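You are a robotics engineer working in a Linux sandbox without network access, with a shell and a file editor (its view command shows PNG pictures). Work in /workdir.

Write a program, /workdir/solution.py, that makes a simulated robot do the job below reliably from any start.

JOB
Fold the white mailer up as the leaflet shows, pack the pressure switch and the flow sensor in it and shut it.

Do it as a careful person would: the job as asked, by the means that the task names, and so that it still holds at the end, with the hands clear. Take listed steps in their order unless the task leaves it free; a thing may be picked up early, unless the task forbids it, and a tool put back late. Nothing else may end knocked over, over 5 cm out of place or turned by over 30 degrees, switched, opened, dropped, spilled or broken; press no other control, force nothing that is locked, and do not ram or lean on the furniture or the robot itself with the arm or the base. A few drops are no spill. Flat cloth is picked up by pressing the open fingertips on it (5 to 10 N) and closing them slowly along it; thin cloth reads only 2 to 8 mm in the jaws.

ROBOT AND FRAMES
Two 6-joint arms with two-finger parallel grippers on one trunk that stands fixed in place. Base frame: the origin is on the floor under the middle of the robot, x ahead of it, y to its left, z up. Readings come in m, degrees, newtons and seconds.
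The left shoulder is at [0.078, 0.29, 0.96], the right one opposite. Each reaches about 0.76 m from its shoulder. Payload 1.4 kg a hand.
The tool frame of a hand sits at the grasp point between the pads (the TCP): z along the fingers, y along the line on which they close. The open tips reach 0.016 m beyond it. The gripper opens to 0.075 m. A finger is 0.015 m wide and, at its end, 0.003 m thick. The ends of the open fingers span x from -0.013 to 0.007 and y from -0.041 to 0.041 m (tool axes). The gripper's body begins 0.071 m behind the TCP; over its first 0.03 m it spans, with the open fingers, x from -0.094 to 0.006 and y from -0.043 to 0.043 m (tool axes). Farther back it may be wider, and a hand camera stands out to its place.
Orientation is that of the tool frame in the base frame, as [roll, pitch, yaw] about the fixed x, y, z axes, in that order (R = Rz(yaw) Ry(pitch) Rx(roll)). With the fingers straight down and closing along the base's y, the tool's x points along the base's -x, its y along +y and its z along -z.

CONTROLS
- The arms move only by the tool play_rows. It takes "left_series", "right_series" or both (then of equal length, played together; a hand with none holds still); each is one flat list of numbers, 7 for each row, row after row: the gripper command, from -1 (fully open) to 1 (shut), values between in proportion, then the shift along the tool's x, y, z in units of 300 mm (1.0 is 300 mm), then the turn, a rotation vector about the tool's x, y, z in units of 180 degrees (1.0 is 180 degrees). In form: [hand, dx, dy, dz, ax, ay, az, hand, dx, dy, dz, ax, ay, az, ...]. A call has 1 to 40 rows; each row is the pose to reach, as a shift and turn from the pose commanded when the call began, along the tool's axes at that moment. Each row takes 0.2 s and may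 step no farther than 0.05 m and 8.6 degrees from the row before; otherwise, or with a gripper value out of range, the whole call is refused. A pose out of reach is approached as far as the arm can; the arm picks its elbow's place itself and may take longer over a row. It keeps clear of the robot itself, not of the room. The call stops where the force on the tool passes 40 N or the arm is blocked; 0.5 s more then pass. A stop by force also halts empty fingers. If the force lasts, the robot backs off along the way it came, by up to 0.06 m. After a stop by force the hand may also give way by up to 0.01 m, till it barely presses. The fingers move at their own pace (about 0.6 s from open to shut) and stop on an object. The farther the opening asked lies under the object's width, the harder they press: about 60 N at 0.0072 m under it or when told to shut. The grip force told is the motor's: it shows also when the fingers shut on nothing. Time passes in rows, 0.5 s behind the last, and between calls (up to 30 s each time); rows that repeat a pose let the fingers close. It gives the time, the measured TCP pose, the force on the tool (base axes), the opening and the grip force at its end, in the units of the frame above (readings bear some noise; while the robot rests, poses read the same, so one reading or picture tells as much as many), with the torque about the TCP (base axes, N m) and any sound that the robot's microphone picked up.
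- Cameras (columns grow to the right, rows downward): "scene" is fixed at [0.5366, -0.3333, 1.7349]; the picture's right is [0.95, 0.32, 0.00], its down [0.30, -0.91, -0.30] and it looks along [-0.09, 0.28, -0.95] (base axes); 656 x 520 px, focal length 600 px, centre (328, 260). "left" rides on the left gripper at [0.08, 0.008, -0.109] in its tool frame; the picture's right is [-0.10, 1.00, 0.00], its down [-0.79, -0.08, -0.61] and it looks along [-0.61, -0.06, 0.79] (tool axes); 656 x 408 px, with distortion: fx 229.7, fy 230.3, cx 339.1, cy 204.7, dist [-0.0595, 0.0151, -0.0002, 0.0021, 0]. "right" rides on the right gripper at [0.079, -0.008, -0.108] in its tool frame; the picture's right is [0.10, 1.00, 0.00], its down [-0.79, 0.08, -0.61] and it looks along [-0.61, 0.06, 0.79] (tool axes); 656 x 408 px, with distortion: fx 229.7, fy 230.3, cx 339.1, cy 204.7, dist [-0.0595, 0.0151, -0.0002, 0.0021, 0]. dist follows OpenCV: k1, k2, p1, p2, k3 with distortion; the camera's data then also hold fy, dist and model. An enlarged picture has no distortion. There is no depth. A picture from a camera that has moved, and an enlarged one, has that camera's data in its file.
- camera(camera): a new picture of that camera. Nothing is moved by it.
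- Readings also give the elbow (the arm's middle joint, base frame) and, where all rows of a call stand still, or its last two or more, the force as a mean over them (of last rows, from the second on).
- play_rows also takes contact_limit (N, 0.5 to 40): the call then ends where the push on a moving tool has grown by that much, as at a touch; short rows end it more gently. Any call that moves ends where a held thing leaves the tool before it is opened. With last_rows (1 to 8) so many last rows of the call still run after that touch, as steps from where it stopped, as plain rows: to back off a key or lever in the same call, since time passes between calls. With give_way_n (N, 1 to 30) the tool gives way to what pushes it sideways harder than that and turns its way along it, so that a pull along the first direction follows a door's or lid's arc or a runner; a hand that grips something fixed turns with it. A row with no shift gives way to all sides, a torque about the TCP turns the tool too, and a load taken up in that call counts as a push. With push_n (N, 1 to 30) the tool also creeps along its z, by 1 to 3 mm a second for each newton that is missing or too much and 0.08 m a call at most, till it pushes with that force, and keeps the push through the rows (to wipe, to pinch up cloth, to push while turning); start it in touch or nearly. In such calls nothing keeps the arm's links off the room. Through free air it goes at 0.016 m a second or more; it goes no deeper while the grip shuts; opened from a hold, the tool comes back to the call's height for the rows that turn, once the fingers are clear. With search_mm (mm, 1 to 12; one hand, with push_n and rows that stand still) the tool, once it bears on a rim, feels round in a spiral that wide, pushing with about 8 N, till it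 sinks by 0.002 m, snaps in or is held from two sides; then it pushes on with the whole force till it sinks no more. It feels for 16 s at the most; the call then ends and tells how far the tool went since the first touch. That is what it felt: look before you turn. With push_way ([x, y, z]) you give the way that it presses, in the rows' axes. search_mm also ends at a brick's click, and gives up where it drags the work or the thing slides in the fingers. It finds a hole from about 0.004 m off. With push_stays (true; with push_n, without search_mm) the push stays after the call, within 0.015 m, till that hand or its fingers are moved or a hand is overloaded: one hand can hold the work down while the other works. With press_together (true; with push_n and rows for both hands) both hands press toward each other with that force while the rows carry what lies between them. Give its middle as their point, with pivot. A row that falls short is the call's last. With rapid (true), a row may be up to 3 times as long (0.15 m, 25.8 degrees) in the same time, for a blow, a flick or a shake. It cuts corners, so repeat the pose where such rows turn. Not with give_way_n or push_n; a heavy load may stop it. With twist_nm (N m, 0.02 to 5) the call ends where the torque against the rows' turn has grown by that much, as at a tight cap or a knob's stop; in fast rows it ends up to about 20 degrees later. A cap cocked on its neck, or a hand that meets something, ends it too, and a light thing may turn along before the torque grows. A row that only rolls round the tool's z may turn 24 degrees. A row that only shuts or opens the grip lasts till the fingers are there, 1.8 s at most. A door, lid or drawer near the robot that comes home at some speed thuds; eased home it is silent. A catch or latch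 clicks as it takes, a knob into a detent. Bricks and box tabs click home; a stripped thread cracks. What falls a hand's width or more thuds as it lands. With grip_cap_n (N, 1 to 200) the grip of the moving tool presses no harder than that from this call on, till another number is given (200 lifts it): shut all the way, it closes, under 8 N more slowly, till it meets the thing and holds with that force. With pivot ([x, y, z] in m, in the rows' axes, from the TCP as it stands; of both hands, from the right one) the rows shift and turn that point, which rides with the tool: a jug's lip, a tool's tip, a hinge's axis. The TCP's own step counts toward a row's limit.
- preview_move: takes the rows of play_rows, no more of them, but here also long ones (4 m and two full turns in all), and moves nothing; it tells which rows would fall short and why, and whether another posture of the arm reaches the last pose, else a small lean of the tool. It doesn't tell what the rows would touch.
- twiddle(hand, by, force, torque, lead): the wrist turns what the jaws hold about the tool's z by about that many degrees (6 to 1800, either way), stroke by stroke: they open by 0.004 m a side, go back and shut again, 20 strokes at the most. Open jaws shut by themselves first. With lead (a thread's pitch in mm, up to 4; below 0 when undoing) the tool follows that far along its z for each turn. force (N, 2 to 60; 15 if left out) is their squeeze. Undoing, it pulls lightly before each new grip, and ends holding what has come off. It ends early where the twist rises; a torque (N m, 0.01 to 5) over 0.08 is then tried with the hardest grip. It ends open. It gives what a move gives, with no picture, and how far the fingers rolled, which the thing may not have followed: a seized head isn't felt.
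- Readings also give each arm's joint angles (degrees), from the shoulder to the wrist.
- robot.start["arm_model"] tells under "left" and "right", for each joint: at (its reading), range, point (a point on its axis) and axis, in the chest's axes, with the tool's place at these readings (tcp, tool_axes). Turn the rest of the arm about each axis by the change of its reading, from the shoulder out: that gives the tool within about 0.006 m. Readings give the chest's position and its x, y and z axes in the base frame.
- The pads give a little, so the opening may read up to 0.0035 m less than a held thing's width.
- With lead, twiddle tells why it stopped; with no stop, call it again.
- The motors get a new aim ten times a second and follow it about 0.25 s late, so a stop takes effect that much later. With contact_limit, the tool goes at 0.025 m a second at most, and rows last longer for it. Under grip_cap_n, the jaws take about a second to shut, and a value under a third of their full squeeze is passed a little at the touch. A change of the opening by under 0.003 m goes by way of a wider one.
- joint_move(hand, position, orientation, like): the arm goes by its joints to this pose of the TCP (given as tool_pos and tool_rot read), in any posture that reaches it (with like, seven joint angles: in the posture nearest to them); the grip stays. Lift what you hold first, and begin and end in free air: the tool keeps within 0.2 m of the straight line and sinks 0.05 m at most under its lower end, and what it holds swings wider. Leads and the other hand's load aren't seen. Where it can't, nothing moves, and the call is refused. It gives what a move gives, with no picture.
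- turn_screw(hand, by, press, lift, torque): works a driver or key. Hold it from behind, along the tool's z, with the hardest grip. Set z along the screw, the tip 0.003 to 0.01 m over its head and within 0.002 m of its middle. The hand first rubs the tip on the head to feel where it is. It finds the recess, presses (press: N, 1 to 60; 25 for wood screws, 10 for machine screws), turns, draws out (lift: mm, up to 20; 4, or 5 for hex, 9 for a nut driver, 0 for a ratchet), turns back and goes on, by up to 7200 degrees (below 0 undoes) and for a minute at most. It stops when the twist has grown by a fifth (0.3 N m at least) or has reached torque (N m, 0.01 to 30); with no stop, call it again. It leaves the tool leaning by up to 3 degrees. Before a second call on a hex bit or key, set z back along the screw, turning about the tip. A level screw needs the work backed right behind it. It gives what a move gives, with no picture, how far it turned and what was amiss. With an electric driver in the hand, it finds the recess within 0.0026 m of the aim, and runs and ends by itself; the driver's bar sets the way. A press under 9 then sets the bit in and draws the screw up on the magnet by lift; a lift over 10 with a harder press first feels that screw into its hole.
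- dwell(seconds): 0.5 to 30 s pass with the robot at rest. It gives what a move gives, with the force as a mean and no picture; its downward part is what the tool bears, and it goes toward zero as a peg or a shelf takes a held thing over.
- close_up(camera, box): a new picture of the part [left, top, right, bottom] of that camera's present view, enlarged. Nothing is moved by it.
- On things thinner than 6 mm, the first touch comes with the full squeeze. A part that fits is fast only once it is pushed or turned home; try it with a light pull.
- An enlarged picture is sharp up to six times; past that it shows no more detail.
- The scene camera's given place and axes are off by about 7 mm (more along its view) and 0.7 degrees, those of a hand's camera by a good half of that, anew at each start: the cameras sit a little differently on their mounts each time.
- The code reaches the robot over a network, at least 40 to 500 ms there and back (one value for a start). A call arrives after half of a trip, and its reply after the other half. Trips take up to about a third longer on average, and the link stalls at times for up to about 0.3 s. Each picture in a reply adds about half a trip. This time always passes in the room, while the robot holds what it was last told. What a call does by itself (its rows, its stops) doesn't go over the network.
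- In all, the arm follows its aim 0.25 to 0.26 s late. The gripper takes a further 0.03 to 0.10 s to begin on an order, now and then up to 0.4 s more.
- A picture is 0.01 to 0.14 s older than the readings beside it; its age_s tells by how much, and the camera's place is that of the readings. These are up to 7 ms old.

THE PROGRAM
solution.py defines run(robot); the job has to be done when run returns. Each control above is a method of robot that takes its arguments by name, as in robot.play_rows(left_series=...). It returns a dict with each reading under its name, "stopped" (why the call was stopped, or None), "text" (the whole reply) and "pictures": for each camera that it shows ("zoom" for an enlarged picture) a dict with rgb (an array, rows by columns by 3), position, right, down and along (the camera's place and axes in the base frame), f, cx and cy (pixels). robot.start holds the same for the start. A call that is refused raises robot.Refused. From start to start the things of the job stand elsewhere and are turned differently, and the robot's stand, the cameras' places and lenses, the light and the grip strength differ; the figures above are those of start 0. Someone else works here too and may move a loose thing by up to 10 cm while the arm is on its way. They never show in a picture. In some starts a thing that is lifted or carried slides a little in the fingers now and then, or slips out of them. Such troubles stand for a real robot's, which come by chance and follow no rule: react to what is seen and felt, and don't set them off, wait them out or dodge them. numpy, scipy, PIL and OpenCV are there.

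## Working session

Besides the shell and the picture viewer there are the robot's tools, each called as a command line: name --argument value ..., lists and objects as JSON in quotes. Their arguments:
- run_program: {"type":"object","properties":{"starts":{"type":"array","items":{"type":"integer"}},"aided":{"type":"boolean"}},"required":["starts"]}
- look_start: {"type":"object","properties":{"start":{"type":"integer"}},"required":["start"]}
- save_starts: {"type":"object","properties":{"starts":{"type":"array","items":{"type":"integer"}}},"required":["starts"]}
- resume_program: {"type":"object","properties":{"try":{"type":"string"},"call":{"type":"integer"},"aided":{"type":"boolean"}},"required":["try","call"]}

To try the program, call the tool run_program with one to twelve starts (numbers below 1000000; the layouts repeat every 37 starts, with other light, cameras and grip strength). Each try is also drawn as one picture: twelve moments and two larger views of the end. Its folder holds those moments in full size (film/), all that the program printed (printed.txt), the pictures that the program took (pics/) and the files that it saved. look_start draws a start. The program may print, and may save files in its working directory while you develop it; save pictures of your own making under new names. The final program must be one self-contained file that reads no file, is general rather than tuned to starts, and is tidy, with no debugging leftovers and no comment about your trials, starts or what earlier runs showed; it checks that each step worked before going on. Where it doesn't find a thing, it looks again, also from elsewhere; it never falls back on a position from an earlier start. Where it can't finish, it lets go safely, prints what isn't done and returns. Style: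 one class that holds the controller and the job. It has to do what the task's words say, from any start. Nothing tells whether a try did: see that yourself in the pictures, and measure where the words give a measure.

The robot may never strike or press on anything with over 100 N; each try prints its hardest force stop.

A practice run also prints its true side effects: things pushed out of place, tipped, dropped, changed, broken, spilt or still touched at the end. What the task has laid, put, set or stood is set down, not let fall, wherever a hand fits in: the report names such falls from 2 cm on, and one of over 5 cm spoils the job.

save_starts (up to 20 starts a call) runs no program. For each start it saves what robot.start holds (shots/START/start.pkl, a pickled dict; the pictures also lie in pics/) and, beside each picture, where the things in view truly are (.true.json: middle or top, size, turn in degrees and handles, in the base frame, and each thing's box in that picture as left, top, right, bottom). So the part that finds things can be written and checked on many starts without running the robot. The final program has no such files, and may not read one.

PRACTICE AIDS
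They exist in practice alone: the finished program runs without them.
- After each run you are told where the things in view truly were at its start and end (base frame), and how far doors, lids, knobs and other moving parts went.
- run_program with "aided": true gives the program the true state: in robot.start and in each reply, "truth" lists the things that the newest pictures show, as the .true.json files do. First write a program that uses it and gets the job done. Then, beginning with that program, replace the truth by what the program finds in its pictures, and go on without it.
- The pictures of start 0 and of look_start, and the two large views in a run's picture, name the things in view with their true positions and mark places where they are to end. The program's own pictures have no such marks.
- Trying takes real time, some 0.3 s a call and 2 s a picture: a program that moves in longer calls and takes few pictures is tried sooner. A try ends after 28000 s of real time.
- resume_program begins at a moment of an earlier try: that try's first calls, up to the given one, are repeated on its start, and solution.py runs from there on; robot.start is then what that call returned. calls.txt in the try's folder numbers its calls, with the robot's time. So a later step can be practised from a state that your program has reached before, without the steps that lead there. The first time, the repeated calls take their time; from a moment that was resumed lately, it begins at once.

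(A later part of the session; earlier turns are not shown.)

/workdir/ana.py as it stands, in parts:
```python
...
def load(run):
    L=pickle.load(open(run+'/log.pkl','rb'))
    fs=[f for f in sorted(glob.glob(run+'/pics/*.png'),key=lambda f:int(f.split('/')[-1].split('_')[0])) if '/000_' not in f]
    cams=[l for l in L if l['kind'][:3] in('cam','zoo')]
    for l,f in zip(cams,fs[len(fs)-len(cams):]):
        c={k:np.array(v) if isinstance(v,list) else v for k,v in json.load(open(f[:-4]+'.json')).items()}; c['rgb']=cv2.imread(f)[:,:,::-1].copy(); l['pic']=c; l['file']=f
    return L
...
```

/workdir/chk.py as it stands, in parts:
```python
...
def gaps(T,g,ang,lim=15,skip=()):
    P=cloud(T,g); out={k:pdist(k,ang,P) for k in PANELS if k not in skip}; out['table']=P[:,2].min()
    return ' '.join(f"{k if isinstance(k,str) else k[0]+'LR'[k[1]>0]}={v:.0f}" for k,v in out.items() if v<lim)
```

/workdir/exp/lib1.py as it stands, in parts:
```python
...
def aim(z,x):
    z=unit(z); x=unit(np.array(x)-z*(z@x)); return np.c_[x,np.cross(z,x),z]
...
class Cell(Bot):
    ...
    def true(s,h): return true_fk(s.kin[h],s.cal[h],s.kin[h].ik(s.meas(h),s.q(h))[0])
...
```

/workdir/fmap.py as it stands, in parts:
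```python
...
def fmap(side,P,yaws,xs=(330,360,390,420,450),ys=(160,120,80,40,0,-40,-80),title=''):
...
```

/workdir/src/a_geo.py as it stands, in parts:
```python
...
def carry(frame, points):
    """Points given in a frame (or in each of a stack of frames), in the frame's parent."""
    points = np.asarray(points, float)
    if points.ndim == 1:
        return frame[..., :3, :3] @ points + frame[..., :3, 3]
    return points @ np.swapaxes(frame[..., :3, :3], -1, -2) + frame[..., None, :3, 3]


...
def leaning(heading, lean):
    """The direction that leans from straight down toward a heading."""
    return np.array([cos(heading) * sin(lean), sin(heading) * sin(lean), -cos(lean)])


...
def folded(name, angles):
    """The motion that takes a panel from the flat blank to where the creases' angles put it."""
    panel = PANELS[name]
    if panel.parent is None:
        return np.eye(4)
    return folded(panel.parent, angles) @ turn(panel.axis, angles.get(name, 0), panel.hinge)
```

```bash
cd /workdir; cat exp/lib0.py exp/box0.py exp/vis0.py; for e in 11 12 13 14 16 17 19 20; do echo "## e$e"; cat exp/e$e.py; done
```

```text
import numpy as np, pickle, time, cv2
from scipy.spatial.transform import Rotation as Rot
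def pose(p,R):
    T=np.eye(4); T[:3,:3]=R; T[:3,3]=p; return T
def rot(axis,deg):
    a=np.array({'x':(1,0,0),'y':(0,1,0),'z':(0,0,1)}.get(axis) if isinstance(axis,str) else axis,float)
    return Rot.from_rotvec(a/np.linalg.norm(a)*np.radians(deg)).as_matrix()
DOWN=np.diag([-1.,1,-1])
inv=np.linalg.inv
def rv(R): return Rot.from_matrix(R).as_rotvec()
def blend(A,B,s):
    return pose(A[:3,3]*(1-s)+B[:3,3]*s, A[:3,:3]@Rot.from_rotvec(rv(A[:3,:3].T@B[:3,:3])*s).as_matrix())
class Kin:
    def __init__(s,m,chest):
        k=[0,1,3,4,5,6]
        s.at=np.array(m['at'])[k]; s.range=np.array(m['range'])[k]
        s.pt=np.array(m['point'])[k]+chest; s.ax=np.array(m['axis'])[k]; s.ax/=np.linalg.norm(s.ax,axis=1)[:,None]
        s.T=pose(np.array(m['tcp'])+chest,Rot.from_matrix(np.array(m['tool_axes']).T).as_matrix())
    def chain(s,q):
        T=np.eye(4); pts=[]; axs=[]; Ts=[]
        Rs=Rot.from_rotvec(s.ax*np.radians(np.asarray(q)-s.at)[:,None]).as_matrix()
        for i in range(6):
            pts.append(T[:3,:3]@s.pt[i]+T[:3,3]); axs.append(T[:3,:3]@s.ax[i])
            T=T@pose(s.pt[i]-Rs[i]@s.pt[i],Rs[i]); Ts.append(T)
        s.links=Ts
        return T@s.T,np.array(pts),np.array(axs)
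    def fk(s,q): return s.chain(q)[0]
    def ik(s,G,q):
        q=np.array(q,float)
        for _ in range(40):
            T,p,a=s.chain(q)
            e=np.r_[G[:3,3]-T[:3,3],0.2*rv(G[:3,:3]@T[:3,:3].T)]
            if np.linalg.norm(e)<1e-6: break
            J=np.vstack([np.cross(a,T[:3,3]-p).T,0.2*a.T])
            d=np.degrees(np.linalg.solve(J.T@J+1e-5*np.eye(6),J.T@e))
            q=np.clip(q+d*min(1,25/np.abs(d).max()),s.range[:,0],s.range[:,1])
        return q,np.linalg.norm(e)
class Bot:
    def __init__(s,robot,cmd=None,grip=None):
        s.r=robot; s.last=robot.start; s.log=[]; s.n=0
        s.cmd=cmd or {h:s.meas(h) for h in ('left','right')}
        s.grip=grip or {h:0.075 for h in s.cmd}
        if 'arm_model' in robot.start:
            s.kin={h:Kin(robot.start['arm_model'][h],np.array([0,0,.96])) for h in s.cmd}
        s.log.append(dict(kind='start',n=0,reply={k:v for k,v in robot.start.items() if k!='pictures'}))
    def meas(s,h):
        return pose(s.last[h+'_tool_pos'],Rot.from_euler('xyz',s.last[h+'_tool_rot'],degrees=True).as_matrix())
    def q(s,h): return np.array(s.last[h+'_joint angles'])[[0,1,3,4,5,6]]
    def note(s,kind,r,tag=None):
        s.n+=1
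        if 'left_tool_pos' in r: s.last=r
        s.log.append(dict(kind=kind,n=s.n,tag=tag,cmd={h:s.cmd[h].copy() for h in s.cmd},grip=dict(s.grip),reply={k:v for k,v in r.items() if k!='pictures'},last={k:v for k,v in s.last.items() if k not in('pictures','truth')}))
        if r.get('stopped'): print('STOPPED',s.n,r['stopped'])
    def save(s): pickle.dump(s.log,open('log.pkl','wb'))
    def play(s,rows,tag=None,**kw):
        n=max(len(v) for v in rows.values())
        rows={h:v+[v[-1]]*(n-len(v)) for h,v in rows.items()}
        for i in range(0,n,40):
            a={}
            for h,v in rows.items():
                ser=[]
                for T,g in v[i:i+40]:
                    D=inv(s.cmd[h])@T
                    ser+=[float(np.clip(1-2*g/0.075,-1,1))]+list(D[:3,3]/0.3)+list(rv(D[:3,:3])/np.pi)
                a[h+'_series']=[float(x) for x in ser]
            r=s.r.play_rows(**a,**kw)
            for h,v in rows.items(): s.cmd[h],s.grip[h]=v[i:i+40][-1]
            s.note('rows',r,tag)
            if r['stopped']: break
        return r
    def path(s,h,goals,step=0.03,turn=8,grip=None):
        out=[]; A=s.cmd[h]; g=s.grip[h] if grip is None else grip
        for B in goals if isinstance(goals,list) else [goals]:
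            if isinstance(B,tuple): B,g=B
            n=int(max(1,np.ceil(np.linalg.norm(B[:3,3]-A[:3,3])/step),np.ceil(np.degrees(np.linalg.norm(rv(A[:3,:3].T@B[:3,:3])))/turn)))
            out+=[(blend(A,B,(i+1)/n),g) for i in range(n)]; A=B
        return out
    def go(s,h,goals,step=0.03,turn=8,grip=None,**kw):
        return s.play({h:s.path(h,goals,step,turn,grip)},**kw)
    def jump(s,h,T):
        r=s.r.joint_move(hand=h,position=[float(x) for x in T[:3,3]],orientation=[float(x) for x in Rot.from_matrix(T[:3,:3]).as_euler('xyz',degrees=True)])
        s.cmd[h]=T.copy(); s.note('joint',r); return r
    def cam(s,c,tag=None):
        r=s.r.camera(camera=c); s.note('cam_'+c,r,tag); s.truth=r.get('truth'); return r['pictures'][c]
    def zoom(s,c,box,tag=None):
        r=s.r.close_up(camera=c,box=[int(x) for x in box]); s.note('zoom_'+c,r,tag); s.truth=r.get('truth'); return r['pictures']['zoom']
def project(c,X):
    X=np.asarray(X)-c['position']; z=X@c['along']
    return np.stack([X@c['right']/z*c['f']+c['cx'],X@c['down']/z*c.get('fy',c['f'])+c['cy']],-1)
np.set_printoptions(precision=1,suppress=True,linewidth=200)
def jpath(b,h,q1,grip=None):
    K=b.kin[h]; q0,e=K.ik(b.cmd[h],b.q(h)); n=1
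    while True:
        Ts=[K.fk(q0+(np.asarray(q1)-q0)*i/n) for i in range(n+1)]
        m=max(max(np.linalg.norm(A[:3,3]-B[:3,3])/0.045,np.degrees(np.linalg.norm(rv(A[:3,:3].T@B[:3,:3])))/8.3) for A,B in zip(Ts,Ts[1:]))
        if m<=1: break
        n=max(n+1,int(n*m))
    return [(T,b.grip[h] if grip is None else grip) for T in Ts[1:]]
PARK={'left':[-25,-15,125,60,90,0],'right':[-25,-15,125,60,90,0]}
SEED=[30,30,100,50,90,0]
def _sym(h): return h+[(-u,v) for u,v in h[::-1] if u]
THICK=0.003
def _panels():
    P={}
    P['base']=(None,None,None,_sym([(83.3,-51.5),(83.3,51.5)]))
    P['front']=('base',(0,-51.5),(-1,0),_sym([(0,-95.6),(5.5,-97),(9.3,-101),(10.9,-106.6),(80,-106.6),(80,-51.5)]))
    P['back']=('base',(0,51.5),(1,0),_sym([(80,51.5),(80,106.6)]))
    P['lid']=('back',(0,106.6),(1,0),_sym([(72.1,106.6),(72.1,206.1)]))
    P['tuck']=('lid',(0,206.1),(1,0),_sym([(67,206.1),(67,235),(65.5,242.3),(61.3,248.5),(55,252.7),(48,254.2)]))
    ear=[(80,54.7),(123,54.7),(126.8,58.8),(126.8,88.6),(102,103.2),(80,104.8)]
    for n,s in (('r',1),('l',-1)):
        m=lambda pts:[(s*u,v) for u,v in pts][::s]
        P['fear_'+n]=('front',(s*80,0),(0,-s),m([(u,-v) for u,v in ear[::-1]]))
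        P['bear_'+n]=('back',(s*80,0),(0,-s),m(ear))
        P['outer_'+n]=('base',(s*83.3,0),(0,-s),m([(83.3,-51.5),(88,-53.1),(138.4,-53.1),(138.4,53.1),(88,53.1),(83.3,51.5)]))
        P['top_'+n]=('outer_'+n,(s*138.4,0),(0,-s),m([(138.4,-49),(145.1,-48.7),(145.1,48.7),(138.4,49)]))
        P['inner_'+n]=('top_'+n,(s*145.1,0),(0,-s),m([(145.1,-48.7),(197.3,-45.8),(197.3,-9.8),(200.3,-7.8),(200.3,7.8),(197.3,9.8),(197.3,45.8),(145.1,48.7)]))
        P['wing_'+n]=('lid',(s*72.1,0),(0,-s),m([(72.1,108.8),(79,110),(87,114),(95,120.5),(103,129.5),(110,139.5),(117.3,151.3),(117.3,183.3),(72.1,199)]))
    return {k:(p,None if h is None else np.r_[h,0]/1e3,None if a is None else np.r_[a,0.],np.c_[np.array(o),np.zeros(len(o))]/1e3) for k,(p,h,a,o) in P.items()}
PANELS=_panels()
TRUE={'front':'front wall','back':'back wall','lid':'lid','tuck':'tuck flap'}
for _n,_s in (('r','right'),('l','left')):
    TRUE.update({'fear_'+_n:_s+' front ear','bear_'+_n:_s+' back ear','outer_'+_n:_s+' outer wall','top_'+_n:_s+' wall top','inner_'+_n:_s+' inner wall','wing_'+_n:_s+' lid wing'})
def frames(B,ang):
    F={}
    for k,(p,h,a,o) in PANELS.items():
        if p is None: F[k]=B
        else:
            R=Rot.from_rotvec(a*np.radians(ang.get(k,0))).as_matrix(); F[k]=F[p]@pose(h-R@h,R)
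    return F
def tf(T,X): return np.asarray(X)@T[:3,:3].T+T[:3,3]
def true_state(truth):
    th={t['name']:t for t in truth}
    ang={k:th['white mailer '+n]['now'] for k,n in TRUE.items() if 'white mailer '+n in th}
    m=th.get('white mailer')
    if m is None: return None,ang,th
    return pose(np.r_[m['centre'][:2],0.7415 if m['centre'][2]<0.7425 else m['centre'][2]],rot('z',m['yaw'])),ang,th
def true_flat(truth):
    B,ang,th=true_state(truth)
    piv={'back':(0,51.5),'front':(0,-51.5),'lid':(0,106.6),'tuck':(0,206.1)}; cen={'back':(0,79.1),'front':(0,-78.6),'lid':(0,156.4),'tuck':(0,230)}
    for n,s in (('r',1),('l',-1)):
        for k,a,c in (('bear_',(80,79.8),(102.4,77.6)),('fear_',(80,-79.8),(102.4,-77.6)),('outer_',(83.3,0),(110.9,0)),('top_',(138.4,0),(141.7,0)),('inner_',(145.1,0),(172,0)),('wing_',(72.1,154.9),(92,157))):
            piv[k+n]=(s*a[0],a[1]); cen[k+n]=(s*c[0],c[1])
    A=[(0,0)]; X=[B[:2,3]]
    for k in ang:
        t=th['white mailer '+TRUE[k]]; A+=[piv[k],cen[k]]; X+=[t['pivot'][:2],t['centre'][:2]]
    A=np.array(A)/1e3@[1,1j]; X=np.array(X)@[1,1j]
    a=np.angle(np.sum((X-X.mean())*np.conj(A-A.mean()))); c=X.mean()-A.mean()*np.exp(1j*a)
    return pose([c.real,c.imag,0.7415],rot('z',np.degrees(a)))
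from scipy.ndimage import map_coordinates
def cam_pose(c): 
    return pose(c['position'],Rot.from_matrix(np.array([c['right'],c['down'],c['along']]).T).as_matrix())
def pix(c,X):
    z=np.maximum(X[...,2],1e-3); x=X[...,0]/z; y=X[...,1]/z
    if 'dist' in c:
        k1,k2,p1,p2,k3=c['dist']; r=np.minimum(x*x+y*y,6); g=1+r*(k1+r*(k2+r*k3))
        x,y=x*g+2*p1*x*y+p2*(r+2*x*x),y*g+p1*(r+2*y*y)+2*p2*x*y
    return np.stack([x*c['f']+c['cx']-.5,y*c.get('fy',c['f'])+c['cy']-.5],-1)
def flat_outline(step=0.003):
    P=[];N=[]
    polys=[(p[3][:,:2]*1e3).astype('f4') for p in PANELS.values()]
    for k,(p,h,a,o) in PANELS.items():
        for A,Bq in zip(o,np.roll(o,-1,0)):
            L=np.linalg.norm(Bq-A); d=(Bq-A)/L; n=np.array([d[1],-d[0],0]); m=max(1,int(round(L/step)))
            for i in range(m):
                x=A+d*L*(i+.5)/m
                if any(cv2.pointPolygonTest(g,tuple(float(v) for v in (x+n*e)[:2]*1e3),False)>0 for g in polys for e in (0.0005,0.005)): continue
                if abs(x[0])>0.196 and abs(x[1])<0.011: continue
                P.append(x+[0,0,THICK/2]); N.append(n)
    return np.array(P),np.array(N)
FLAT=flat_outline()
def dT(x): return pose(x[:3],Rot.from_rotvec(x[3:6]).as_matrix())
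def fit_flat(c,M,ranges=(28,20,14,9,6,4,3,3)):
    g=cv2.cvtColor(c['rgb'],cv2.COLOR_RGB2GRAY).astype('f4'); H,W=g.shape
    dark=cv2.dilate(cv2.morphologyEx((g<0.42*np.percentile(g,85)).astype('u1'),cv2.MORPH_OPEN,np.ones((7,7))),np.ones((9,9)))
    lg=np.log(cv2.GaussianBlur(g,(0,0),0.8)+20)
    P,N=FLAT; Tn=np.cross(N,[0,0,1])
    for R in ranges:
        X=tf(M,P); p=pix(c,X); t=pix(c,tf(M,P+Tn*1e-4))-p; n=np.c_[t[:,1],-t[:,0]]; n/=np.linalg.norm(n,axis=1)[:,None]+1e-12
        n*=np.sign(((pix(c,tf(M,P+N*1e-4))-p)*n).sum(1))[:,None]
        s=np.arange(-R-1,R+1.01,0.5); S=p[:,None]+s[:,None]*n[:,None]
        v=map_coordinates(lg,[S[...,1],S[...,0]],order=1,cval=np.nan); bad=map_coordinates(dark,[S[...,1],S[...,0]],order=0,cval=1)
        d=np.nan_to_num(v[:,:-2]-v[:,2:])*(1-bad[:,1:-1]); sc=np.minimum(d,0.05)+0.05*d; sc=sc*np.exp(-0.5*(s[1:-1]/R)**2)
        pk=(d[:,1:-1]>=d[:,:-2])&(d[:,1:-1]>d[:,2:])&(d[:,:-2]>0)&(d[:,2:]>0)
        j=np.argmax(sc[:,1:-1]*pk,1)+1; i=np.arange(len(P)); a,b_,e=d[i,j-1],d[i,j],d[i,j+1]
        ok=(b_>0.015)&pk[i,j-1]&(X[:,2]>0.02)
        off=s[j+1]+0.25*(a-e)/np.minimum(a-2*b_+e,-1e-9); tg=(p+off[:,None]*n)[ok]; nn=n[ok]
        res=lambda M:((pix(c,tf(M,P[ok]))-tg)*nn).sum(1)
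        for it in range(5):
            r=res(M); J=np.stack([(res(dT(np.eye(6)[k]*1e-5)@M)-r)/1e-5 for k in range(6)],1)
            w=1/(1+(r/(R/6))**2)**2/(R/6)**2
            A=J.T@(J*w[:,None])
            M=dT(-np.linalg.solve(A+np.diag([1e6]*3+[1e3]*3)*(1 if R>10 else 0.01),J.T@(w*r)))@M
    r=res(M); vis=(X[:,2]>0.02)&(bad.max(1)==0)
    fit_flat.corr=(P[ok][np.abs(r)<1],tg[np.abs(r)<1],nn[np.abs(r)<1])
    return M,A,(np.abs(r)<1).sum(),vis.sum(),np.sqrt(np.mean(r[np.abs(r)<1]**2))
## e11
def job(b,L,R):
    slide(b,.395,.08,-36,{'left':(-115,0),'right':(100,-78)})
    b.setB(true_flat(b.truth)) if not DRY else 0
    OR=lambda l:aim(lean([0,1],l),[-1,0,0]); OL=lambda l:aim(lean([1,0],l),[0,-1,0])
    b.jmv('over',left=(L([-50,30,50],OL(35)),0),right=(R([35,-115,50],OR(50)),0)); b.cam('right')
    b.mv('hold',left=[L([-50,30,6]),(L([-50,30,3.5]),[0,0,-18])])
    for l,g,N in ((50,3.5,4),(57,3.5,6),(45,6,6),(57,0,6)):
        if pick(b,'right','front',[40,-106.6,0],[0,1,0],55,OR(l),g,N): break
    b.cam('right')
## e12
def job(b,L,R):
    OL=lambda l:aim(lean([1,0],l),[0,-1,0])
    O=lambda ly,lx:rot('y',ly)@rot('x',lx)@aim([0,0,-1],[0,-1,0])
    b.jmv('over',left=(L([-60,0,50],OL(45)),0),right=(R([60,0,50],O(8,0)),0)); b.cam('right')
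    b.mv('hold',left=[L([-60,0,6]),(L([-60,0,3.5]),[0,0,-25])])
    for ly,lx,g in ((8,0,0),(0,0,10),(0,12,10)):
        b.say('--',ly,lx,g)
        b.mv('down',right=[(R([50,0,10],O(ly,lx)),g),R([50,0,6]),(R([50,0,3]),[0,0,-8])])
        for u in (60,70,82,95): b.mv('drag',right=R([u,0,3]),step=.004)
        b.mv('up',right=[(R([80,0,4]),[0,0,0]),R([75,0,20])])
    b.mv('up',left=[(L([-60,0,4]),[0,0,0]),L([-100,0,40])])
    b.mv('down',right=[(R([50,0,10],O(0,0)),g),R([50,0,6]),(R([50,0,3]),[0,0,-16])])
    for u in (60,70,82,95): b.mv('drag',right=R([u,0,3]),step=.004)
    b.mv('up',right=[(R([80,0,4]),[0,0,0]),R([75,0,20])])
## e13
def job(b,L,R):
    fix(b); U=50
    def P(a,r,o=0,sl=20,ah=None):
        w=lambda a:np.array([0,-c(a),sn(a)]); n=np.array([0,sn(a),c(a)])
        return L(np.array([U,-51.5,1.5])+r*w(a)+o*n,aim(-w(ah or a)*c(sl)+[sn(sl),0,0],[-1,0,0]),pt=(0,0,16))
    Rm=b.B[:3,:3].T@P(30,50)[:3,:3]; lo=(0,-np.sign(Rm[2,1])*9,16)
    b.mv('round',left=[(L([U,-120,40],Rm,pt=lo),18),L([U,-116,4])]); b.cam('left')
    b.mv('in',left=[L([U,-95,4])],step=.006); peek(b,'left')
    b.mv('lift',left=[P(28,45,7)])
    b.mv('pinch',left=[(P(30,45),0)]*3); peek(b,'left')
    for a in (45,60,80): b.mv('fold',left=[(P(a,46),[0,0,-3])])
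    b.mv('back',left=[(P(a,46),[0,0,0]) for a in (60,42)])
    b.mv('deep',left=[(P(42,46),16),P(42,22)]); peek(b,'left')
    b.mv('pinch',left=[(P(42,22),0)]*3)
    for a in (60,80,100,120,135,145): b.mv('fold',left=[(P(a,22,sl=30),[0,0,-4])])
    b.cam('left'); dwell(b,5)
    b.mv('back',left=[(P(a,22,sl=30),[0,0,-2]) for a in (130,115,100,88)])
    b.mv('open',left=[(P(88,22,sl=30),30,[0,0,0]),P(88,90)])
    b.snap(SC)
## e14
def job(b,L,R):
    fix(b)
    E=lambda a,M=np.eye(4),d=0,sl=48:on(b,'left','bear_l',{'back':a},(-97-d*sn(sl),84+d*c(sl)),(sn(sl),-c(sl)),(0,-1),M)
    T=lambda t,z=0:pose([0,0,z/1e3],np.eye(3))@about([0,-51.5,0],'x',t)
    W=lambda r,t=0,z=0:on(b,'right','front',{'front':84},(45,-51.5-r),(0,1),(-1,0),T(t,z))
    b.jmv('away',left=(L([-150,60,150],aim(lean([1,0],20),[-1,0,0])),70))
    b.jmv('over',right=(W(90),30))
    b.mv('pinch',right=[W(30),(W(30),0),W(30),W(30)])
    b.mv('tilt',right=[W(30,t) for t in (15,30,50)])
    b.setB(pose([.44,.0,.74],rot('z',-42)))
    b.mv('carry',right=[W(30,50,3)]); b.cam('left'); b.snap(SC)
    t=30 if DRY else b.state()[2]['white mailer']['tilt']
    b.jmv('ear',left=E(0,T(t),50)); b.cam('left')
    b.mv('in',left=[E(0,T(t))]); b.cam('left')
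    b.mv('pinch',left=[(E(0,T(t)),0)]*4)
    b.mv('off',right=[(W(30,50),40),W(30,50),W(95,50)])
    b.jmv('park',right='P')
    for a,tt in ((12,25),(30,15),(50,0),(70,0),(90,0),(120,0),(138,0)): b.mv('fold',left=[(E(a,T(tt)),[0,0,-3*(tt==0)])])
    b.snap(SC); dwell(b,5)
    b.mv('back',left=[(E(a),[0,0,-2]) for a in (125,110,95,86)])
    b.mv('open',left=[(E(86),30,[0,0,0]),E(86,d=70)])
    b.snap(SC)
## e16
def job(b,L,R):
    fix(b)
    b.jmv('over',left=(lidpose(b,-1,85,77),40))
    b.mv('pinch',left=[lidpose(b,-1,0,77)]+[(lidpose(b,-1,0,77),0)]*3)
    b.setB(pose([.42,.04,.74],rot('z',-86)))
    b.mv('carry',left=[lidpose(b,-1,0,80),(lidpose(b,-1),[0,0,-10])]); b.snap(SC); fix(b)
    overfold(b,'right',22); b.snap(SC)
## e17
def job(b,L,R):
    fix(b); flatear(b,1); b.mv('lean',left=[lidpose(b,-1,0,93)]); fix(b); sidewall(b,1,lambda *a,**k:lidpose(*a,a=93,**k))
    b.mv('shut',right=[sidepose(b,1,80,23,0,0)]*3,grip_cap_n=25)
    b.mv('open',right=[sidepose(b,1,72,23,0,30)]*3+[sidepose(b,1,72,80,0,30,v=-30)],grip_cap_n=200); b.cam('right'); b.snap(SC,(60,0,30),.1)
## e19
def job(b,L,R):
    S=lambda *a,**k:sidepose(b,-1,*a,**k)
    b.mv('regrip',right=[sidepose(b,1,70,28,0,20,F=(0,0))]*2+[sidepose(b,1,70,30,0,20,v=14,sl=50)]+[sidepose(b,1,80,30,0,0,v=14,sl=50)]*2+[sidepose(b,1,80,30,0,0,v=14,sl=50,F=(0,-8))])
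    b.mv('close',left=[S(66,31,-2,20,F=(0,0)),S(71,31,-2,10),S(71,31,-2,10)])
    for lam in (3,7,10,14,0,-4,-8,-12,0): b.mv(f'rock{lam}',left=[S(80,30,lam,0,F=(0,-2))]*2)
    b.mv('open',left=[S(65,29,0,30,F=(0,0))]*3+[S(65,80,0,30,v=-30)],right=[sidepose(b,1,65,30,0,30,v=14,sl=50,F=(0,0))]*3+[sidepose(b,1,65,80,0,30,v=-30,sl=50)]); b.cam('right'); b.snap(SC,(0,0,30),.15)
## e20
def job(b,L,R):
    fix(b); ang={'back':86,'lid':0}
    b.jmv('aside',left=(lidpose(b,-1,100,86),40))
    presstop(b,1)
    b.mv('pinch',left=[lidpose(b,-1,0,86)]+[(lidpose(b,-1,0,86),0)]*2+[(lidpose(b,-1,0,86),[0,0,-6])])
    wing(b,1,ang)
    b.mv('letgo',left=[(lidpose(b,-1,0,86),[0,0,0])]+[(lidpose(b,-1,0,86),40)]*2+[lidpose(b,-1,95,86)],right=[wingpose(b,1,ang,50,1.5,0)+([0,0,-6],)])
    wing(b,-1,ang); b.mv('down',left=[wingpose(b,-1,ang,50,1.5,0)+([0,0,-10],)]); wingoff(b,1,ang); b.snap(SC,(0,30,80),.15)
    T=lambda *a,**k:tuckpose(b,1,ang,*a,**k)
    b.jmv('above',right=T(90,-16,0,U=60)); b.mv('behind',right=[T(70,-16,0),T(36,-16,0)])
    for A in ((0,15,30),(45,60),(75,90,100)): b.mv('tuck',right=[T(36*c(a)+3*sn(a),36*sn(a)-5*c(a),0 if a<40 else 50)+(4*np.array([0,-c(a),-sn(a)]),) for a in A],step=.01)
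    b.cam('left'); wingoff(b,-1,ang); b.cam('left')
    b.mv('tuck',right=[T(36*c(a)+3*sn(a),36*sn(a)-3*c(a),36*sn(a)+8)+([0,0,-3],) for a in (115,130,145,160)])
    b.mv('flat',right=[T(-33,1.5,0)]*3); b.cam('left'); b.snap(SC,(0,30,80),.15)
```

```bash
cd /workdir; cat chk.py fmap.py mont.py; ls runs | tail -5; ls runs/052_start14 runs/052_start14/film; cat runs/052_start14/out.txt | tail -12
```

```text
exec(open('/workdir/fmap.py').read())
def _cloud():
    F=[]
    for d in np.r_[0:30:1.5,30:88:3]:
        w=min(6+1.31*d,94); t=np.interp(d,[0,22,70,87],[3,7,27,30])
        for x in np.linspace(6,-w,int((w+6)/3)+2):
            tt=np.interp(x,[-w-.01,max(-w,-14),6],[3+d*.12,t,t])
            for y in np.linspace(0,tt,int(tt/4)+2): F.append((x,y,-d))
    Bd=[(x,y,z) for x in np.linspace(-96,6,30) for y in np.linspace(-43,43,25) for z in (-86,-92,-98,-104)]
    Bd+=[(-44+30*cos(a),30*sin(a),z) for a in range(0,360,10) for z in range(-104,-200,-5)]
    Bd+=[(x,y,-142+z) for x in range(-20,75,3) for y in (-8,0,8) for z in (-4,4)]+[(86+x,y,-138+z) for x in range(-15,16,5) for y in range(-22,23,4) for z in range(-15,16,5)]
    return np.array(F),np.array(Bd,float)
FING,BODY=_cloud()
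def cloud(T,g=0):
    f=FING+[0,g/2,0]; return carry(T,np.vstack([f,f*[1,-1,1],BODY]))
def pdist(name,ang,P):
    Q=carry(inv(folded(name,ang)),P); o=PANELS[name].outline[:,:2]; e=np.roll(o,-1,0)-o
    r=Q[:,None,:2]-o; t=np.clip((r*e).sum(-1)/(e*e).sum(-1),0,1); d=norm(r-t[...,None]*e,axis=-1).min(1)
    ins=(((r[...,1]<0)!=(r[...,1]-e[:,1]<0))&(r[...,0]<e[:,0]*r[...,1]/np.where(e[:,1]==0,1e-9,e[:,1]))).sum(1)%2==1
    return (np.hypot(np.where(ins,0,d),Q[:,2]-1.5)-1.5).min()
def gaps(T,g,ang,lim=15,skip=()):
    P=cloud(T,g); out={k:pdist(k,ang,P) for k in PANELS if k not in skip}; out['table']=P[:,2].min()
    return ' '.join(f"{k if isinstance(k,str) else k[0]+'LR'[k[1]>0]}={v:.0f}" for k,v in out.items() if v<lim)
exec(open('/workdir/src/a_geo.py').read())
np.set_printoptions(precision=1,suppress=True,linewidth=200)
def margins(side,T):
    q=solve(side,T); B=hull(side,q); j=joint_room(q)
    return j.min(-2),trunk_room(B).min(-1),(B[...,10:,2]-BALL_RADII[10:]).min((-1,-2))
def fmap(side,P,yaws,xs=(330,360,390,420,450),ys=(160,120,80,40,0,-40,-80),title=''):
    P=np.array(P); print(title,'table',round(margins(side,lying(390,50,yaws[0])@P)[2]),' cols y',ys)
    print('    '+''.join(f'yaw {w}'.ljust(len(ys)*3+2) for w in yaws))
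    for x in xs[::-1]:
        row=f'{x} '
        for w in yaws:
            j,t,_=margins(side,np.array([lying(x,y,w) for y in ys])[:,None]@P)
            row+=''.join((f' j{a.argmin()+1}' if a.min()<3 else ' bm' if b<20 else f'{int(min(a.min(),b/2,99)):3d}') for a,b in zip(j,t))+' |'
        print(row)
def grip(name,ang,p,head,cam,o=0): return folded(name,ang)@aim(np.r_[p,1.5+o],(cos(head),sin(head),0),np.array(cam,float))
import sys,cv2,numpy as np
def mont(out,files,cols=2,scale=1.0):
    ims=[cv2.imread(f) if isinstance(f,str) else f for f in files]
    h=max(i.shape[0] for i in ims); w=max(i.shape[1] for i in ims)
    rows=(len(ims)+cols-1)//cols
    M=np.zeros((rows*h,cols*w,3),np.uint8)
    for k,im in enumerate(ims):
        im=im.copy()
        if isinstance(files[k],str): cv2.putText(im,files[k].split('/')[-1][:-4],(5,18),0,0.6,(0,255,255),1)
        M[k//cols*h:k//cols*h+im.shape[0],k%cols*w:k%cols*w+im.shape[1]]=im
    if scale!=1: M=cv2.resize(M,None,fx=scale,fy=scale,interpolation=cv2.INTER_AREA if scale<1 else cv2.INTER_CUBIC)
    cv2.imwrite(out,M)
if __name__=='__main__':
    mont('/workdir/v/a.png',sys.argv[3:],int(sys.argv[1]),float(sys.argv[2]))
048_start14
049_start14
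050_start14
051_start14
052_start14
runs/052_start14:
calls.txt
film
film.png
log.pkl
out.txt
pics
printed.txt
solution.py

runs/052_start14/film:
00_212s.png
01_212s.png
02_227s.png
03_227s.png
04_239s.png
05_239s.png
06_252s.png
07_252s.png
08_266s.png
09_266s.png
10_275s.png
11_275s.png
182 close: L c[-76 -3 31] t[-72.9 -1.9 33. ] F[-1. 1. -2.8] o17 box[2 5 1] -85 0 | bear_l=93 fear_l=96 inner_l=77 top_l=86
183 rock3: L c[-80 -3 30] t[-79. -0.9 33. ] F[1.2 2. -8.7] o9 | bear_l=89 fear_l=90 inner_l=108 top_l=70
184 rock7: L c[-80 -3 30] t[-79.4 -1. 32.9] F[2.3 2.2 -9.4] o10 box[2 5 2] -85 0 | inner_l=111 top_l=68
185 rock10: L c[-80 -3 30] t[-79.2 -1. 33.4] F[2.9 3.1 -11.4] o12 | inner_l=112 top_l=63
186 rock14: L c[-80 -3 30] t[-78.6 -1. 33.6] F[3.3 3.3 -11.5] o14 | inner_l=116 top_l=55
187 rock0: L c[-80 -3 30] t[-78.9 -1. 33.1] F[0.4 1.5 -8.2] o8 box[2 5 1] -85 0 | inner_l=106 top_l=74
188 rock-4: L c[-80 -3 30] t[-77.5 -1.8 32.8] F[-0.6 2.2 -7.7] o9 box[2 5 2] -85 0 | inner_l=104 top_l=76
189 rock-8: L c[-80 -3 30] t[-76.8 -1.7 32.7] F[-1.6 2.3 -7. ] o10 box[3 5 2] -85 0 | inner_l=100 top_l=81 heard:click
190 rock-12: L c[-80 -3 30] t[-76.9 -1.6 33.3] F[-1.9 2.7 -8.1] o12 box[3 5 2] -85 1 | inner_l=93 top_l=87
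191 rock0: L c[-80 -3 30] t[-78.5 -0.1 32.9] F[0.5 0.9 -6.7] o8 box[3 5 1] -85 0 | inner_l=106 top_l=75
192 open: L c[-80 -30 80] t[-79.1 -29. 79.4] F[-0.6 -1.3 2.9] o30 R c[80 -30 80] t[80.1 -29.5 78.9] F[0.7 -3.9 4.1] o30 | inner_l=104 inner_r=101
194 snap: |
```

View /workdir/runs/052_start14/film.png

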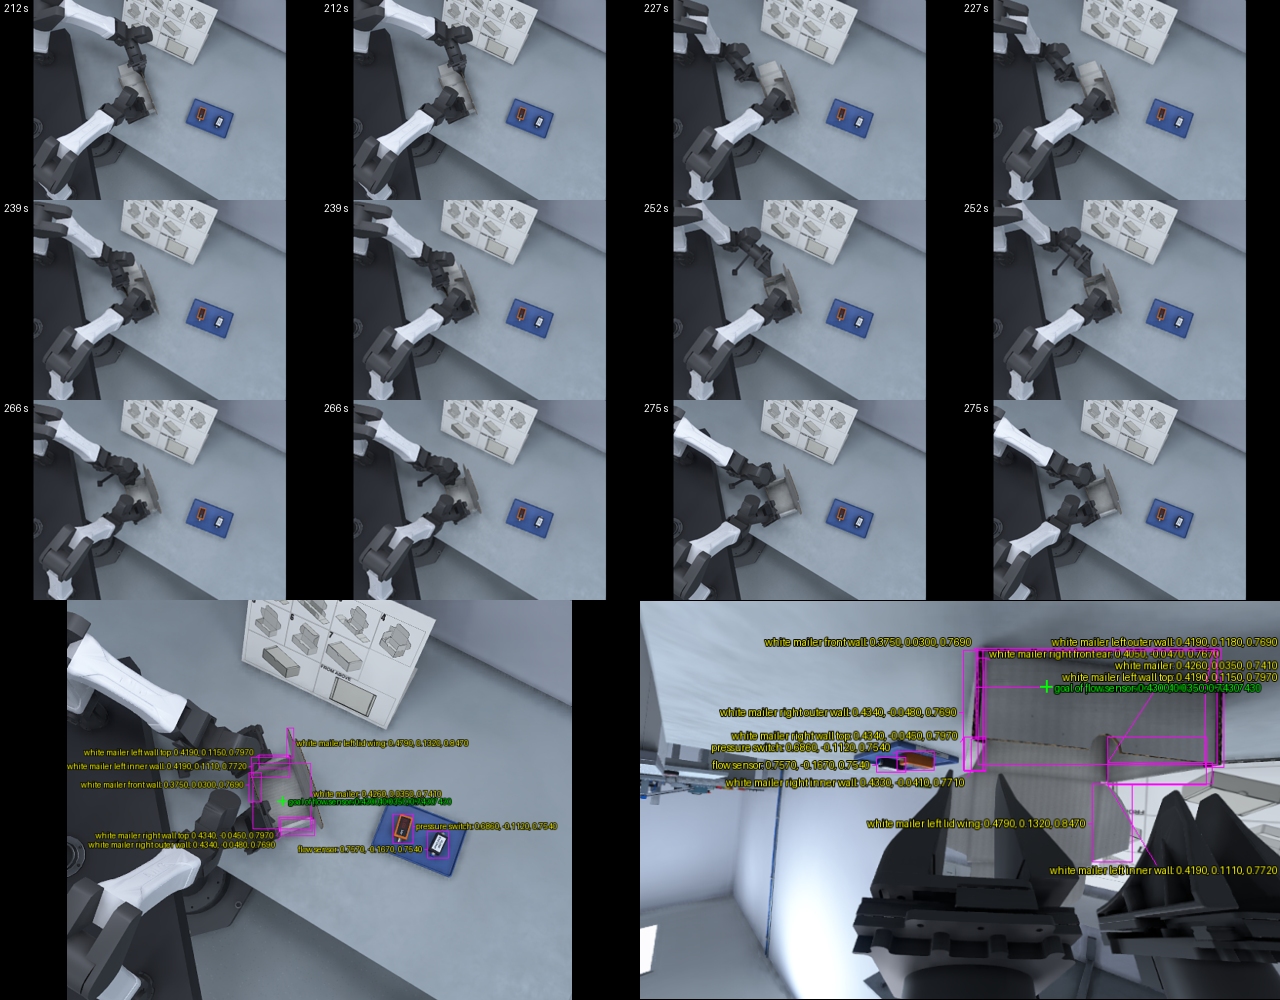

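```bash
cd /workdir; ls v | head -80; ls shots/14 shots/14/pics; python3 -c "
import json
d=json.load(open('shots/14/pics/000_scene.true.json'))
for t in d if isinstance(d,list) else d['things']: print(json.dumps(t)[:420])
"
```

```text
a.png
b.png
cal.pkl
cals.pkl
clr.pkl
lay.png
m0.png
m1.png
m2.png
m3.png
shots/14:
pics
start.pkl

shots/14/pics:
000_left.json
000_left.png
000_left.true.json
000_right.json
000_right.png
000_right.true.json
000_scene.json
000_scene.png
000_scene.true.json
{"name": "white mailer", "centre": [0.365, 0.002, 0.741], "size": [0.166, 0.103, 0.003], "yaw": -73.0, "tilt": 0, "foot_top_z": [0.74, 0.743], "box": [205, 233, 299, 336]}
{"name": "pressure switch", "centre": [0.685, -0.111, 0.754], "size": [0.066, 0.032, 0.021], "yaw": -123.0, "tilt": 0, "foot_top_z": [0.744, 0.765], "box": [422, 277, 449, 315]}
{"name": "white mailer inside", "top": [0.369, 0.003, 0.743], "size": [0.122, 0.076], "yaw": -73.0}
{"name": "flow sensor", "centre": [0.755, -0.166, 0.754], "size": [0.066, 0.028, 0.02], "yaw": -133.0, "tilt": 0, "foot_top_z": [0.744, 0.764], "box": [467, 300, 494, 334]}
{"name": "white mailer left front ear", "centre": [0.26, 0.076, 0.741], "handles": [[0.259, 0.094, 0.741]], "moves": "turns", "axis": [0.95, 0.3, 0.0], "pivot": [0.265, 0.054, 0.741], "now": -0.0, "shut_open": [90.0, 0.0], "box": [177, 244, 205, 277]}
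{"name": "white mailer left outer wall", "centre": [0.332, 0.108, 0.741], "moves": "turns", "axis": [0.95, 0.3, 0.0], "pivot": [0.34, 0.081, 0.741], "now": -0.0, "shut_open": [90.0, 0.0], "box": [191, 209, 253, 261]}
{"name": "white mailer left wall top", "centre": [0.323, 0.137, 0.741], "moves": "turns", "axis": [0.95, 0.3, 0.0], "pivot": [0.324, 0.134, 0.741], "now": -0.0, "shut_open": [90.0, 0.0], "box": [191, 207, 237, 236]}
{"name": "white mailer left inner wall", "centre": [0.314, 0.166, 0.741], "handles": [[0.308, 0.184, 0.741]], "moves": "turns", "axis": [0.95, 0.3, 0.0], "pivot": [0.322, 0.14, 0.741], "now": -0.0, "shut_open": [90.0, 0.0], "box": [189, 186, 235, 233]}
{"name": "white mailer front wall", "centre": [0.29, -0.022, 0.741], "moves": "turns", "axis": [-0.3, 0.95, 0.0], "pivot": [0.316, -0.014, 0.741], "now": 0.0, "shut_open": [90.0, 0.0], "box": [181, 262, 249, 351]}
{"name": "white mailer left back ear", "centre": [0.408, 0.123, 0.741], "handles": [[0.4, 0.138, 0.741]], "moves": "turns", "axis": [0.95, 0.3, 0.0], "pivot": [0.417, 0.102, 0.741], "now": 0.0, "shut_open": [90.0, 0.0], "box": [244, 204, 277, 233]}
{"name": "white mailer back wall", "centre": [0.441, 0.025, 0.741], "moves": "turns", "axis": [0.3, -0.95, 0.0], "pivot": [0.414, 0.017, 0.741], "now": -0.0, "shut_open": [90.0, 0.0], "box": [254, 220, 323, 305]}
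{"name": "white mailer right front ear", "centre": [0.322, -0.119, 0.741], "handles": [[0.33, -0.134, 0.741]], "moves": "turns", "axis": [-0.95, -0.3, 0.0], "pivot": [0.313, -0.098, 0.741], "now": -0.0, "shut_open": [90.0, 0.0], "box": [224, 336, 260, 368]}
{"name": "white mailer left lid wing", "centre": [0.487, 0.136, 0.741], "handles": [[0.492, 0.157, 0.741]], "moves": "turns", "axis": [0.95, 0.3, 0.0], "pivot": [0.491, 0.117, 0.741], "now": 0.0, "shut_open": [90.0, 0.0], "box": [280, 183, 321, 222]}
{"name": "white mailer right outer wall", "centre": [0.398, -0.104, 0.741], "moves": "turns", "axis": [-0.95, -0.3, 0.0], "pivot": [0.39, -0.078, 0.741], "now": -0.0, "shut_open": [90.0, 0.0], "box": [250, 307, 315, 363]}
{"name": "white mailer lid", "centre": [0.514, 0.048, 0.741], "moves": "turns", "axis": [0.3, -0.95, 0.0], "pivot": [0.467, 0.034, 0.741], "now": -0.0, "shut_open": [90.0, 0.0], "box": [281, 196, 366, 286]}
{"name": "white mailer right back ear", "centre": [0.47, -0.073, 0.741], "handles": [[0.471, -0.09, 0.741]], "moves": "turns", "axis": [-0.95, -0.3, 0.0], "pivot": [0.465, -0.051, 0.741], "now": 0.0, "shut_open": [90.0, 0.0], "box": [299, 290, 328, 325]}
```

```bash
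cd /workdir; cat > t1.py <<'E'
exec(open('/workdir/chk.py').read())
def tuckpose(s,ang,r,n,g,sl,U): return folded('lid',ang)@aim((s*U,206.1+r,1.5+n-g/2),(-s*sin(sl),-cos(sl),0),np.array((s,0,0.)))
for sl in (45,55,65,75):
  for lid in (0,20):
    A={'back':88,'lid':lid}
    P=[tuckpose(1,A,40,-16,0,sl,35),tuckpose(1,A,0,36,45,sl,35),tuckpose(1,A,-30,1.5,0,sl,35)]+[tuckpose(1,{'back':88,'lid':l},-30,1.5,0,sl,35) for l in (40,55,72)]
    fmap(1,P,(-100,-85,-70,-55),xs=(390,420,450),ys=(80,40,0,-40),title=f'sl{sl} lid{lid}')
E
python3 t1.py
```

```text
sl45 lid0 table 62  cols y (80, 40, 0, -40)
    yaw -100      yaw -85       yaw -70       yaw -55       
450  12  5 j4 j4 | j3 j3 j3 j4 | j3 j3 j3 j3 | j3 j3 j3 j3 |
420  bm j4 j4 j4 | j3 j4 j4 j4 | j3 j3 j3 j3 | j3 j3 j3 j3 |
390  bm j4 j4 j4 | j4 j4 j4 j4 | j3 j3 j4 j4 | j3 j3 j3 j3 |
sl45 lid20 table 62  cols y (80, 40, 0, -40)
    yaw -100      yaw -85       yaw -70       yaw -55       
450  12  5 j4 j4 |  9  4 j4 j4 | 14 11 10 11 | j3  8  7 j6 |
420  bm j4 j4 j4 |  5 j4 j4 j4 |  9  5  3  3 | 20 17  9 j6 |
390  bm j4 j4 j4 | j4 j4 j4 j4 |  3 j4 j4 j4 | 16 16 12  3 |
sl55 lid0 table 58  cols y (80, 40, 0, -40)
    yaw -100      yaw -85       yaw -70       yaw -55       
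450   4 j4 j4 j4 | j3 j4 j4 j4 | j3 j3 j3 j3 | j3 j3 j3 j3 |
420  j4 j4 j4 j4 | j4 j4 j4 j4 | j3 j3 j3 j3 | j3 j3 j3 j3 |
390  j4 j4 j4 j4 | j4 j4 j4 j4 | j3 j3 j4 j4 | j3 j3 j3 j3 |
sl55 lid20 table 58  cols y (80, 40, 0, -40)
    yaw -100      yaw -85       yaw -70       yaw -55       
450   4 j4 j4 j4 |  5 j4 j4 j4 | 15 14 15 14 | j3 j3 j4 j6 |
420  j4 j4 j4 j4 | j4 j4 j4 j4 |  9  7  8 12 | 14  8 j6 j6 |
390  j4 j4 j4 j4 | j4 j4 j4 j4 |  3 j4 j4  4 | 17 11 j6 j6 |
sl65 lid0 table 53  cols y (80, 40, 0, -40)
    yaw -100      yaw -85       yaw -70       yaw -55       
450  j4 j4 j4 j4 |  3 j4 j4 j4 | j3 j3 j3 j3 | j3 j3 j3 j3 |
420  j4 j4 j4 j4 | j4 j4 j4 j4 | j3 j3 j3 j3 | j3 j3 j3 j3 |
390  j4 j4 j4 j4 | j4 j4 j4 j4 | j3  4 j4 j4 | j3 j3 j3 j3 |
sl65 lid20 table 53  cols y (80, 40, 0, -40)
    yaw -100      yaw -85       yaw -70       yaw -55       
450  j4 j4 j4 j4 |  3 j4 j4 j4 | 14 13  7 j5 | j3 j3 j6 j6 |
420  j4 j4 j4 j4 | j4 j4 j4 j4 | 11 11  9 j5 | j4 j6 j6 j6 |
390  j4 j4 j4 j4 | j4 j4 j4 j4 |  5  4  8  3 |  4 j6 j6 j6 |
sl75 lid0 table 45  cols y (80, 40, 0, -40)
    yaw -100      yaw -85       yaw -70       yaw -55       
450  j4 j4 j4 j4 | j4 j4 j4  3 | j3 j3 j3 j3 | j3 j3 j3 j3 |
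420  j4 j4 j4 j4 | j4 j4 j4 j4 | j3 j3 j3 j3 | j3 j3 j3 j3 |
390  j4 j4 j4 j4 | j4 j4 j4 j4 |  3 j5 j4 j6 | j3 j3 j3 j3 |
sl75 lid20 table 45  cols y (80, 40, 0, -40)
    yaw -100      yaw -85       yaw -70       yaw -55       
450  j4 j4 j4 j4 | j4 j4 j4  3 |  4 j5 j5 j6 | j3 j3 j3 j3 |
420  j4 j4 j4 j4 | j4 j4 j4 j4 |  4 j5 j5 j6 | j3 j6 j6 j6 |
390  j4 j4 j4 j4 | j4 j4 j4 j4 |  5  3 j5 j6 | j6 j6 j6 j6 |
```

```bash
cd /workdir; cat > t1.py <<'E'
exec(open('/workdir/chk.py').read())
def W(s,lid,u,n,g,t,v): return folded('lid',{'back':88,'lid':lid})@aim((s*u,v,1.5+n-g/2),(-s*cos(t),-sin(t),0),np.array((0,-1,0.)))
for t in (10,25):
    for s in (-1,1):
        P=[W(s,0,150,-22,0,t,180),W(s,0,92,22,45,t,165)]+[W(s,l,56,1.5,0,t,165) for l in (0,20,45)+((60,72) if s<0 else ())]+[W(s,72 if s<0 else 45,130,20,40,t,180)]
        fmap(s,P,(-110,-100,-90,-80,-70),xs=(390,420,450),ys=(80,40,0,-40),title=f't{t} side{s}')
def T(lid,a,r,U,head,lean,o=4):
    return aim(carry(folded('tuck',{'back':88,'lid':lid,'tuck':a}),(U,206.1+r,1.5-o)),leaning(head,lean),-np.array([cos(head),sin(head),0]))
for head,lean in ((90,30),(120,35),(135,45)):
    fmap(1,[T(45,a,32,20,head,lean) for a in (0,45,90,135)]+[T(70,115,14,20,head,lean)],(-110,-100,-90,-80,-70),xs=(390,420,450),ys=(80,40,0,-40),title=f'push {head} {lean}')
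    for l,a,r in ((45,0,32),(45,45,32),(45,90,32),(45,135,32),(70,115,14)):
        A={'back':88,'lid':l,'tuck':a,'front':90,('wing',1):90,('wing',-1):172,**{(k,s):90 for s in(-1,1) for k in('outer','top','inner','front ear','back ear')}}
        print(l,a,gaps(T(l,a,r,20,head,lean),0,A),'|L',gaps(W(-1,l,56,1.5,0,18,165),6,A))
E
python3 t1.py
```

```text
t10 side-1 table 1  cols y (80, 40, 0, -40)
    yaw -110      yaw -100      yaw -90       yaw -80       yaw -70       
450  j3 j3 j3 j3 | j3 j3 j3 j3 | j4 j6 j4 j4 | j4 j4 j4 j4 | j4 j4 j4 j4 |
420  j3 j3 j3 j3 | j6 j4 j6 j3 | j4 j6 j4 j4 | j4 j4 j4 j4 | j4 j4 j4 j4 |
390  j3 j3 j3 j3 | j6 j4 j6 j5 | j6 j6 j4 j4 | j4 j4 j4 j4 | j4 j4 j4 j4 |
t10 side1 table 36  cols y (80, 40, 0, -40)
    yaw -110      yaw -100      yaw -90       yaw -80       yaw -70       
450  j4 j4 j4 j4 |  7 j5 j5 j5 | j5 j5 j5 j4 | j3 j3 j3 j3 | j3 j3 j3 j3 |
420  j4 j4 j4 j4 | j4 j5 j5 j5 | j5 j5 j5 j6 | j5 j3 j6 j6 | j3 j3 j3 j3 |
390  j4 j4 j4 j4 | j4 j4 j4 j5 | j5 j5 j5 j6 | j5 j5 j6 j6 | j3 j6 j3 j3 |
t25 side-1 table 47  cols y (80, 40, 0, -40)
    yaw -110      yaw -100      yaw -90       yaw -80       yaw -70       
450  j3 j3 j3 j3 | j3 j3 j3 j3 | j4 j4 j4 j4 | j4 j4 j4 j4 | j4 j4 j4 j4 |
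420  j3 j3 j3 j3 | j6 j4 j4 j4 | j4 j4 j4 j4 | j4 j4 j4 j4 | j4 j4 j4 j4 |
390  j3 j6 j3 j3 | j6 j6 j4 j4 | j4 j4 j4 j4 | j4 j4 j4 j4 | j4 j4 j4 j4 |
t25 side1 table 66  cols y (80, 40, 0, -40)
    yaw -110      yaw -100      yaw -90       yaw -80       yaw -70       
450  11  6  3 j3 | 17 14 13 13 | 14 13 12 11 | j3 j3 j3 j3 | j3 j3 j3 j3 |
420   5 j3 j3 j3 | 11  7  6  6 | 14 13 12 10 | 12  8 j4 j4 | j3 j3 j3 j3 |
390  j3 j3 j3 j3 |  5 j3 j3 j3 | 13 11 11 10 | 13 13  6 j6 | j3 j3 j3 j3 |
push 90 30 table 138  cols y (80, 40, 0, -40)
    yaw -110      yaw -100      yaw -90       yaw -80       yaw -70       
450  15 25 32 38 | 26 34 40 45 | 35 41 46 46 | 42 47 49 49 | 46 51 54 51 |
420  18 26 33 35 | 28 32 32 32 | 33 33 33 33 | 36 36 36 36 | 41 41 41 41 |
390  19 22 22 22 | 20 20 20 20 | 20 20 20 20 | 23 23 23 23 | 28 28 28 28 |
45 0 tuck=-1 |L lid=-0 tuck=0 wingL=0
45 45 tuck=-1 |L lid=-0 tuck=-0 wingL=0
45 90 lid=12 tuck=1 |L lid=-0 tuck=-1 wingL=0
45 135 lid=-1 tuck=-1 |L lid=-0 tuck=-1 wingL=0
70 115 lid=-1 tuck=-1 |L lid=-0 tuck=-1 outerL=8 topL=8 innerL=10 wingL=0
push 120 35 table 125  cols y (80, 40, 0, -40)
    yaw -110      yaw -100      yaw -90       yaw -80       yaw -70       
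450  41 41 41 41 | 45 45 45 45 | 51 51 50 44 | 60 57 50 44 | 60 57 51 45 |
420  26 26 26 26 | 30 30 30 30 | 37 37 37 37 | 46 46 43 37 | 57 51 44 39 |
390  13 13 13 13 | 17 17 17 17 | 23 23 23 23 | 32 32 32 31 | 43 43 38 32 |
45 0 tuck=-1 |L lid=-0 tuck=0 wingL=0
45 45 tuck=-1 |L lid=-0 tuck=-0 wingL=0
45 90 lid=13 tuck=1 |L lid=-0 tuck=-1 wingL=0
45 135 lid=-1 tuck=-1 |L lid=-0 tuck=-1 wingL=0
70 115 lid=-1 tuck=-1 |L lid=-0 tuck=-1 outerL=8 topL=8 innerL=10 wingL=0
push 135 45 table 98  cols y (80, 40, 0, -40)
    yaw -110      yaw -100      yaw -90       yaw -80       yaw -70       
450  41 41 41 34 | 48 46 39 32 | 53 45 38 33 | 53 46 40 35 | 55 49 43 39 |
420  26 26 26 26 | 33 33 33 27 | 43 39 32 26 | 47 39 33 28 | 48 42 36 32 |
390  11 11 11 11 | 18 18 18 18 | 28 28 27 21 | 41 34 27 22 | 42 36 30 25 |
45 0 tuck=-1 |L lid=-0 tuck=0 wingL=0
45 45 tuck=-1 |L lid=-0 tuck=-0 wingL=0
45 90 tuck=-0 |L lid=-0 tuck=-1 wingL=0
45 135 lid=-1 tuck=-1 |L lid=-0 tuck=-1 wingL=0
70 115 lid=-1 tuck=-1 |L lid=-0 tuck=-1 outerL=8 topL=8 innerL=10 wingL=0
```

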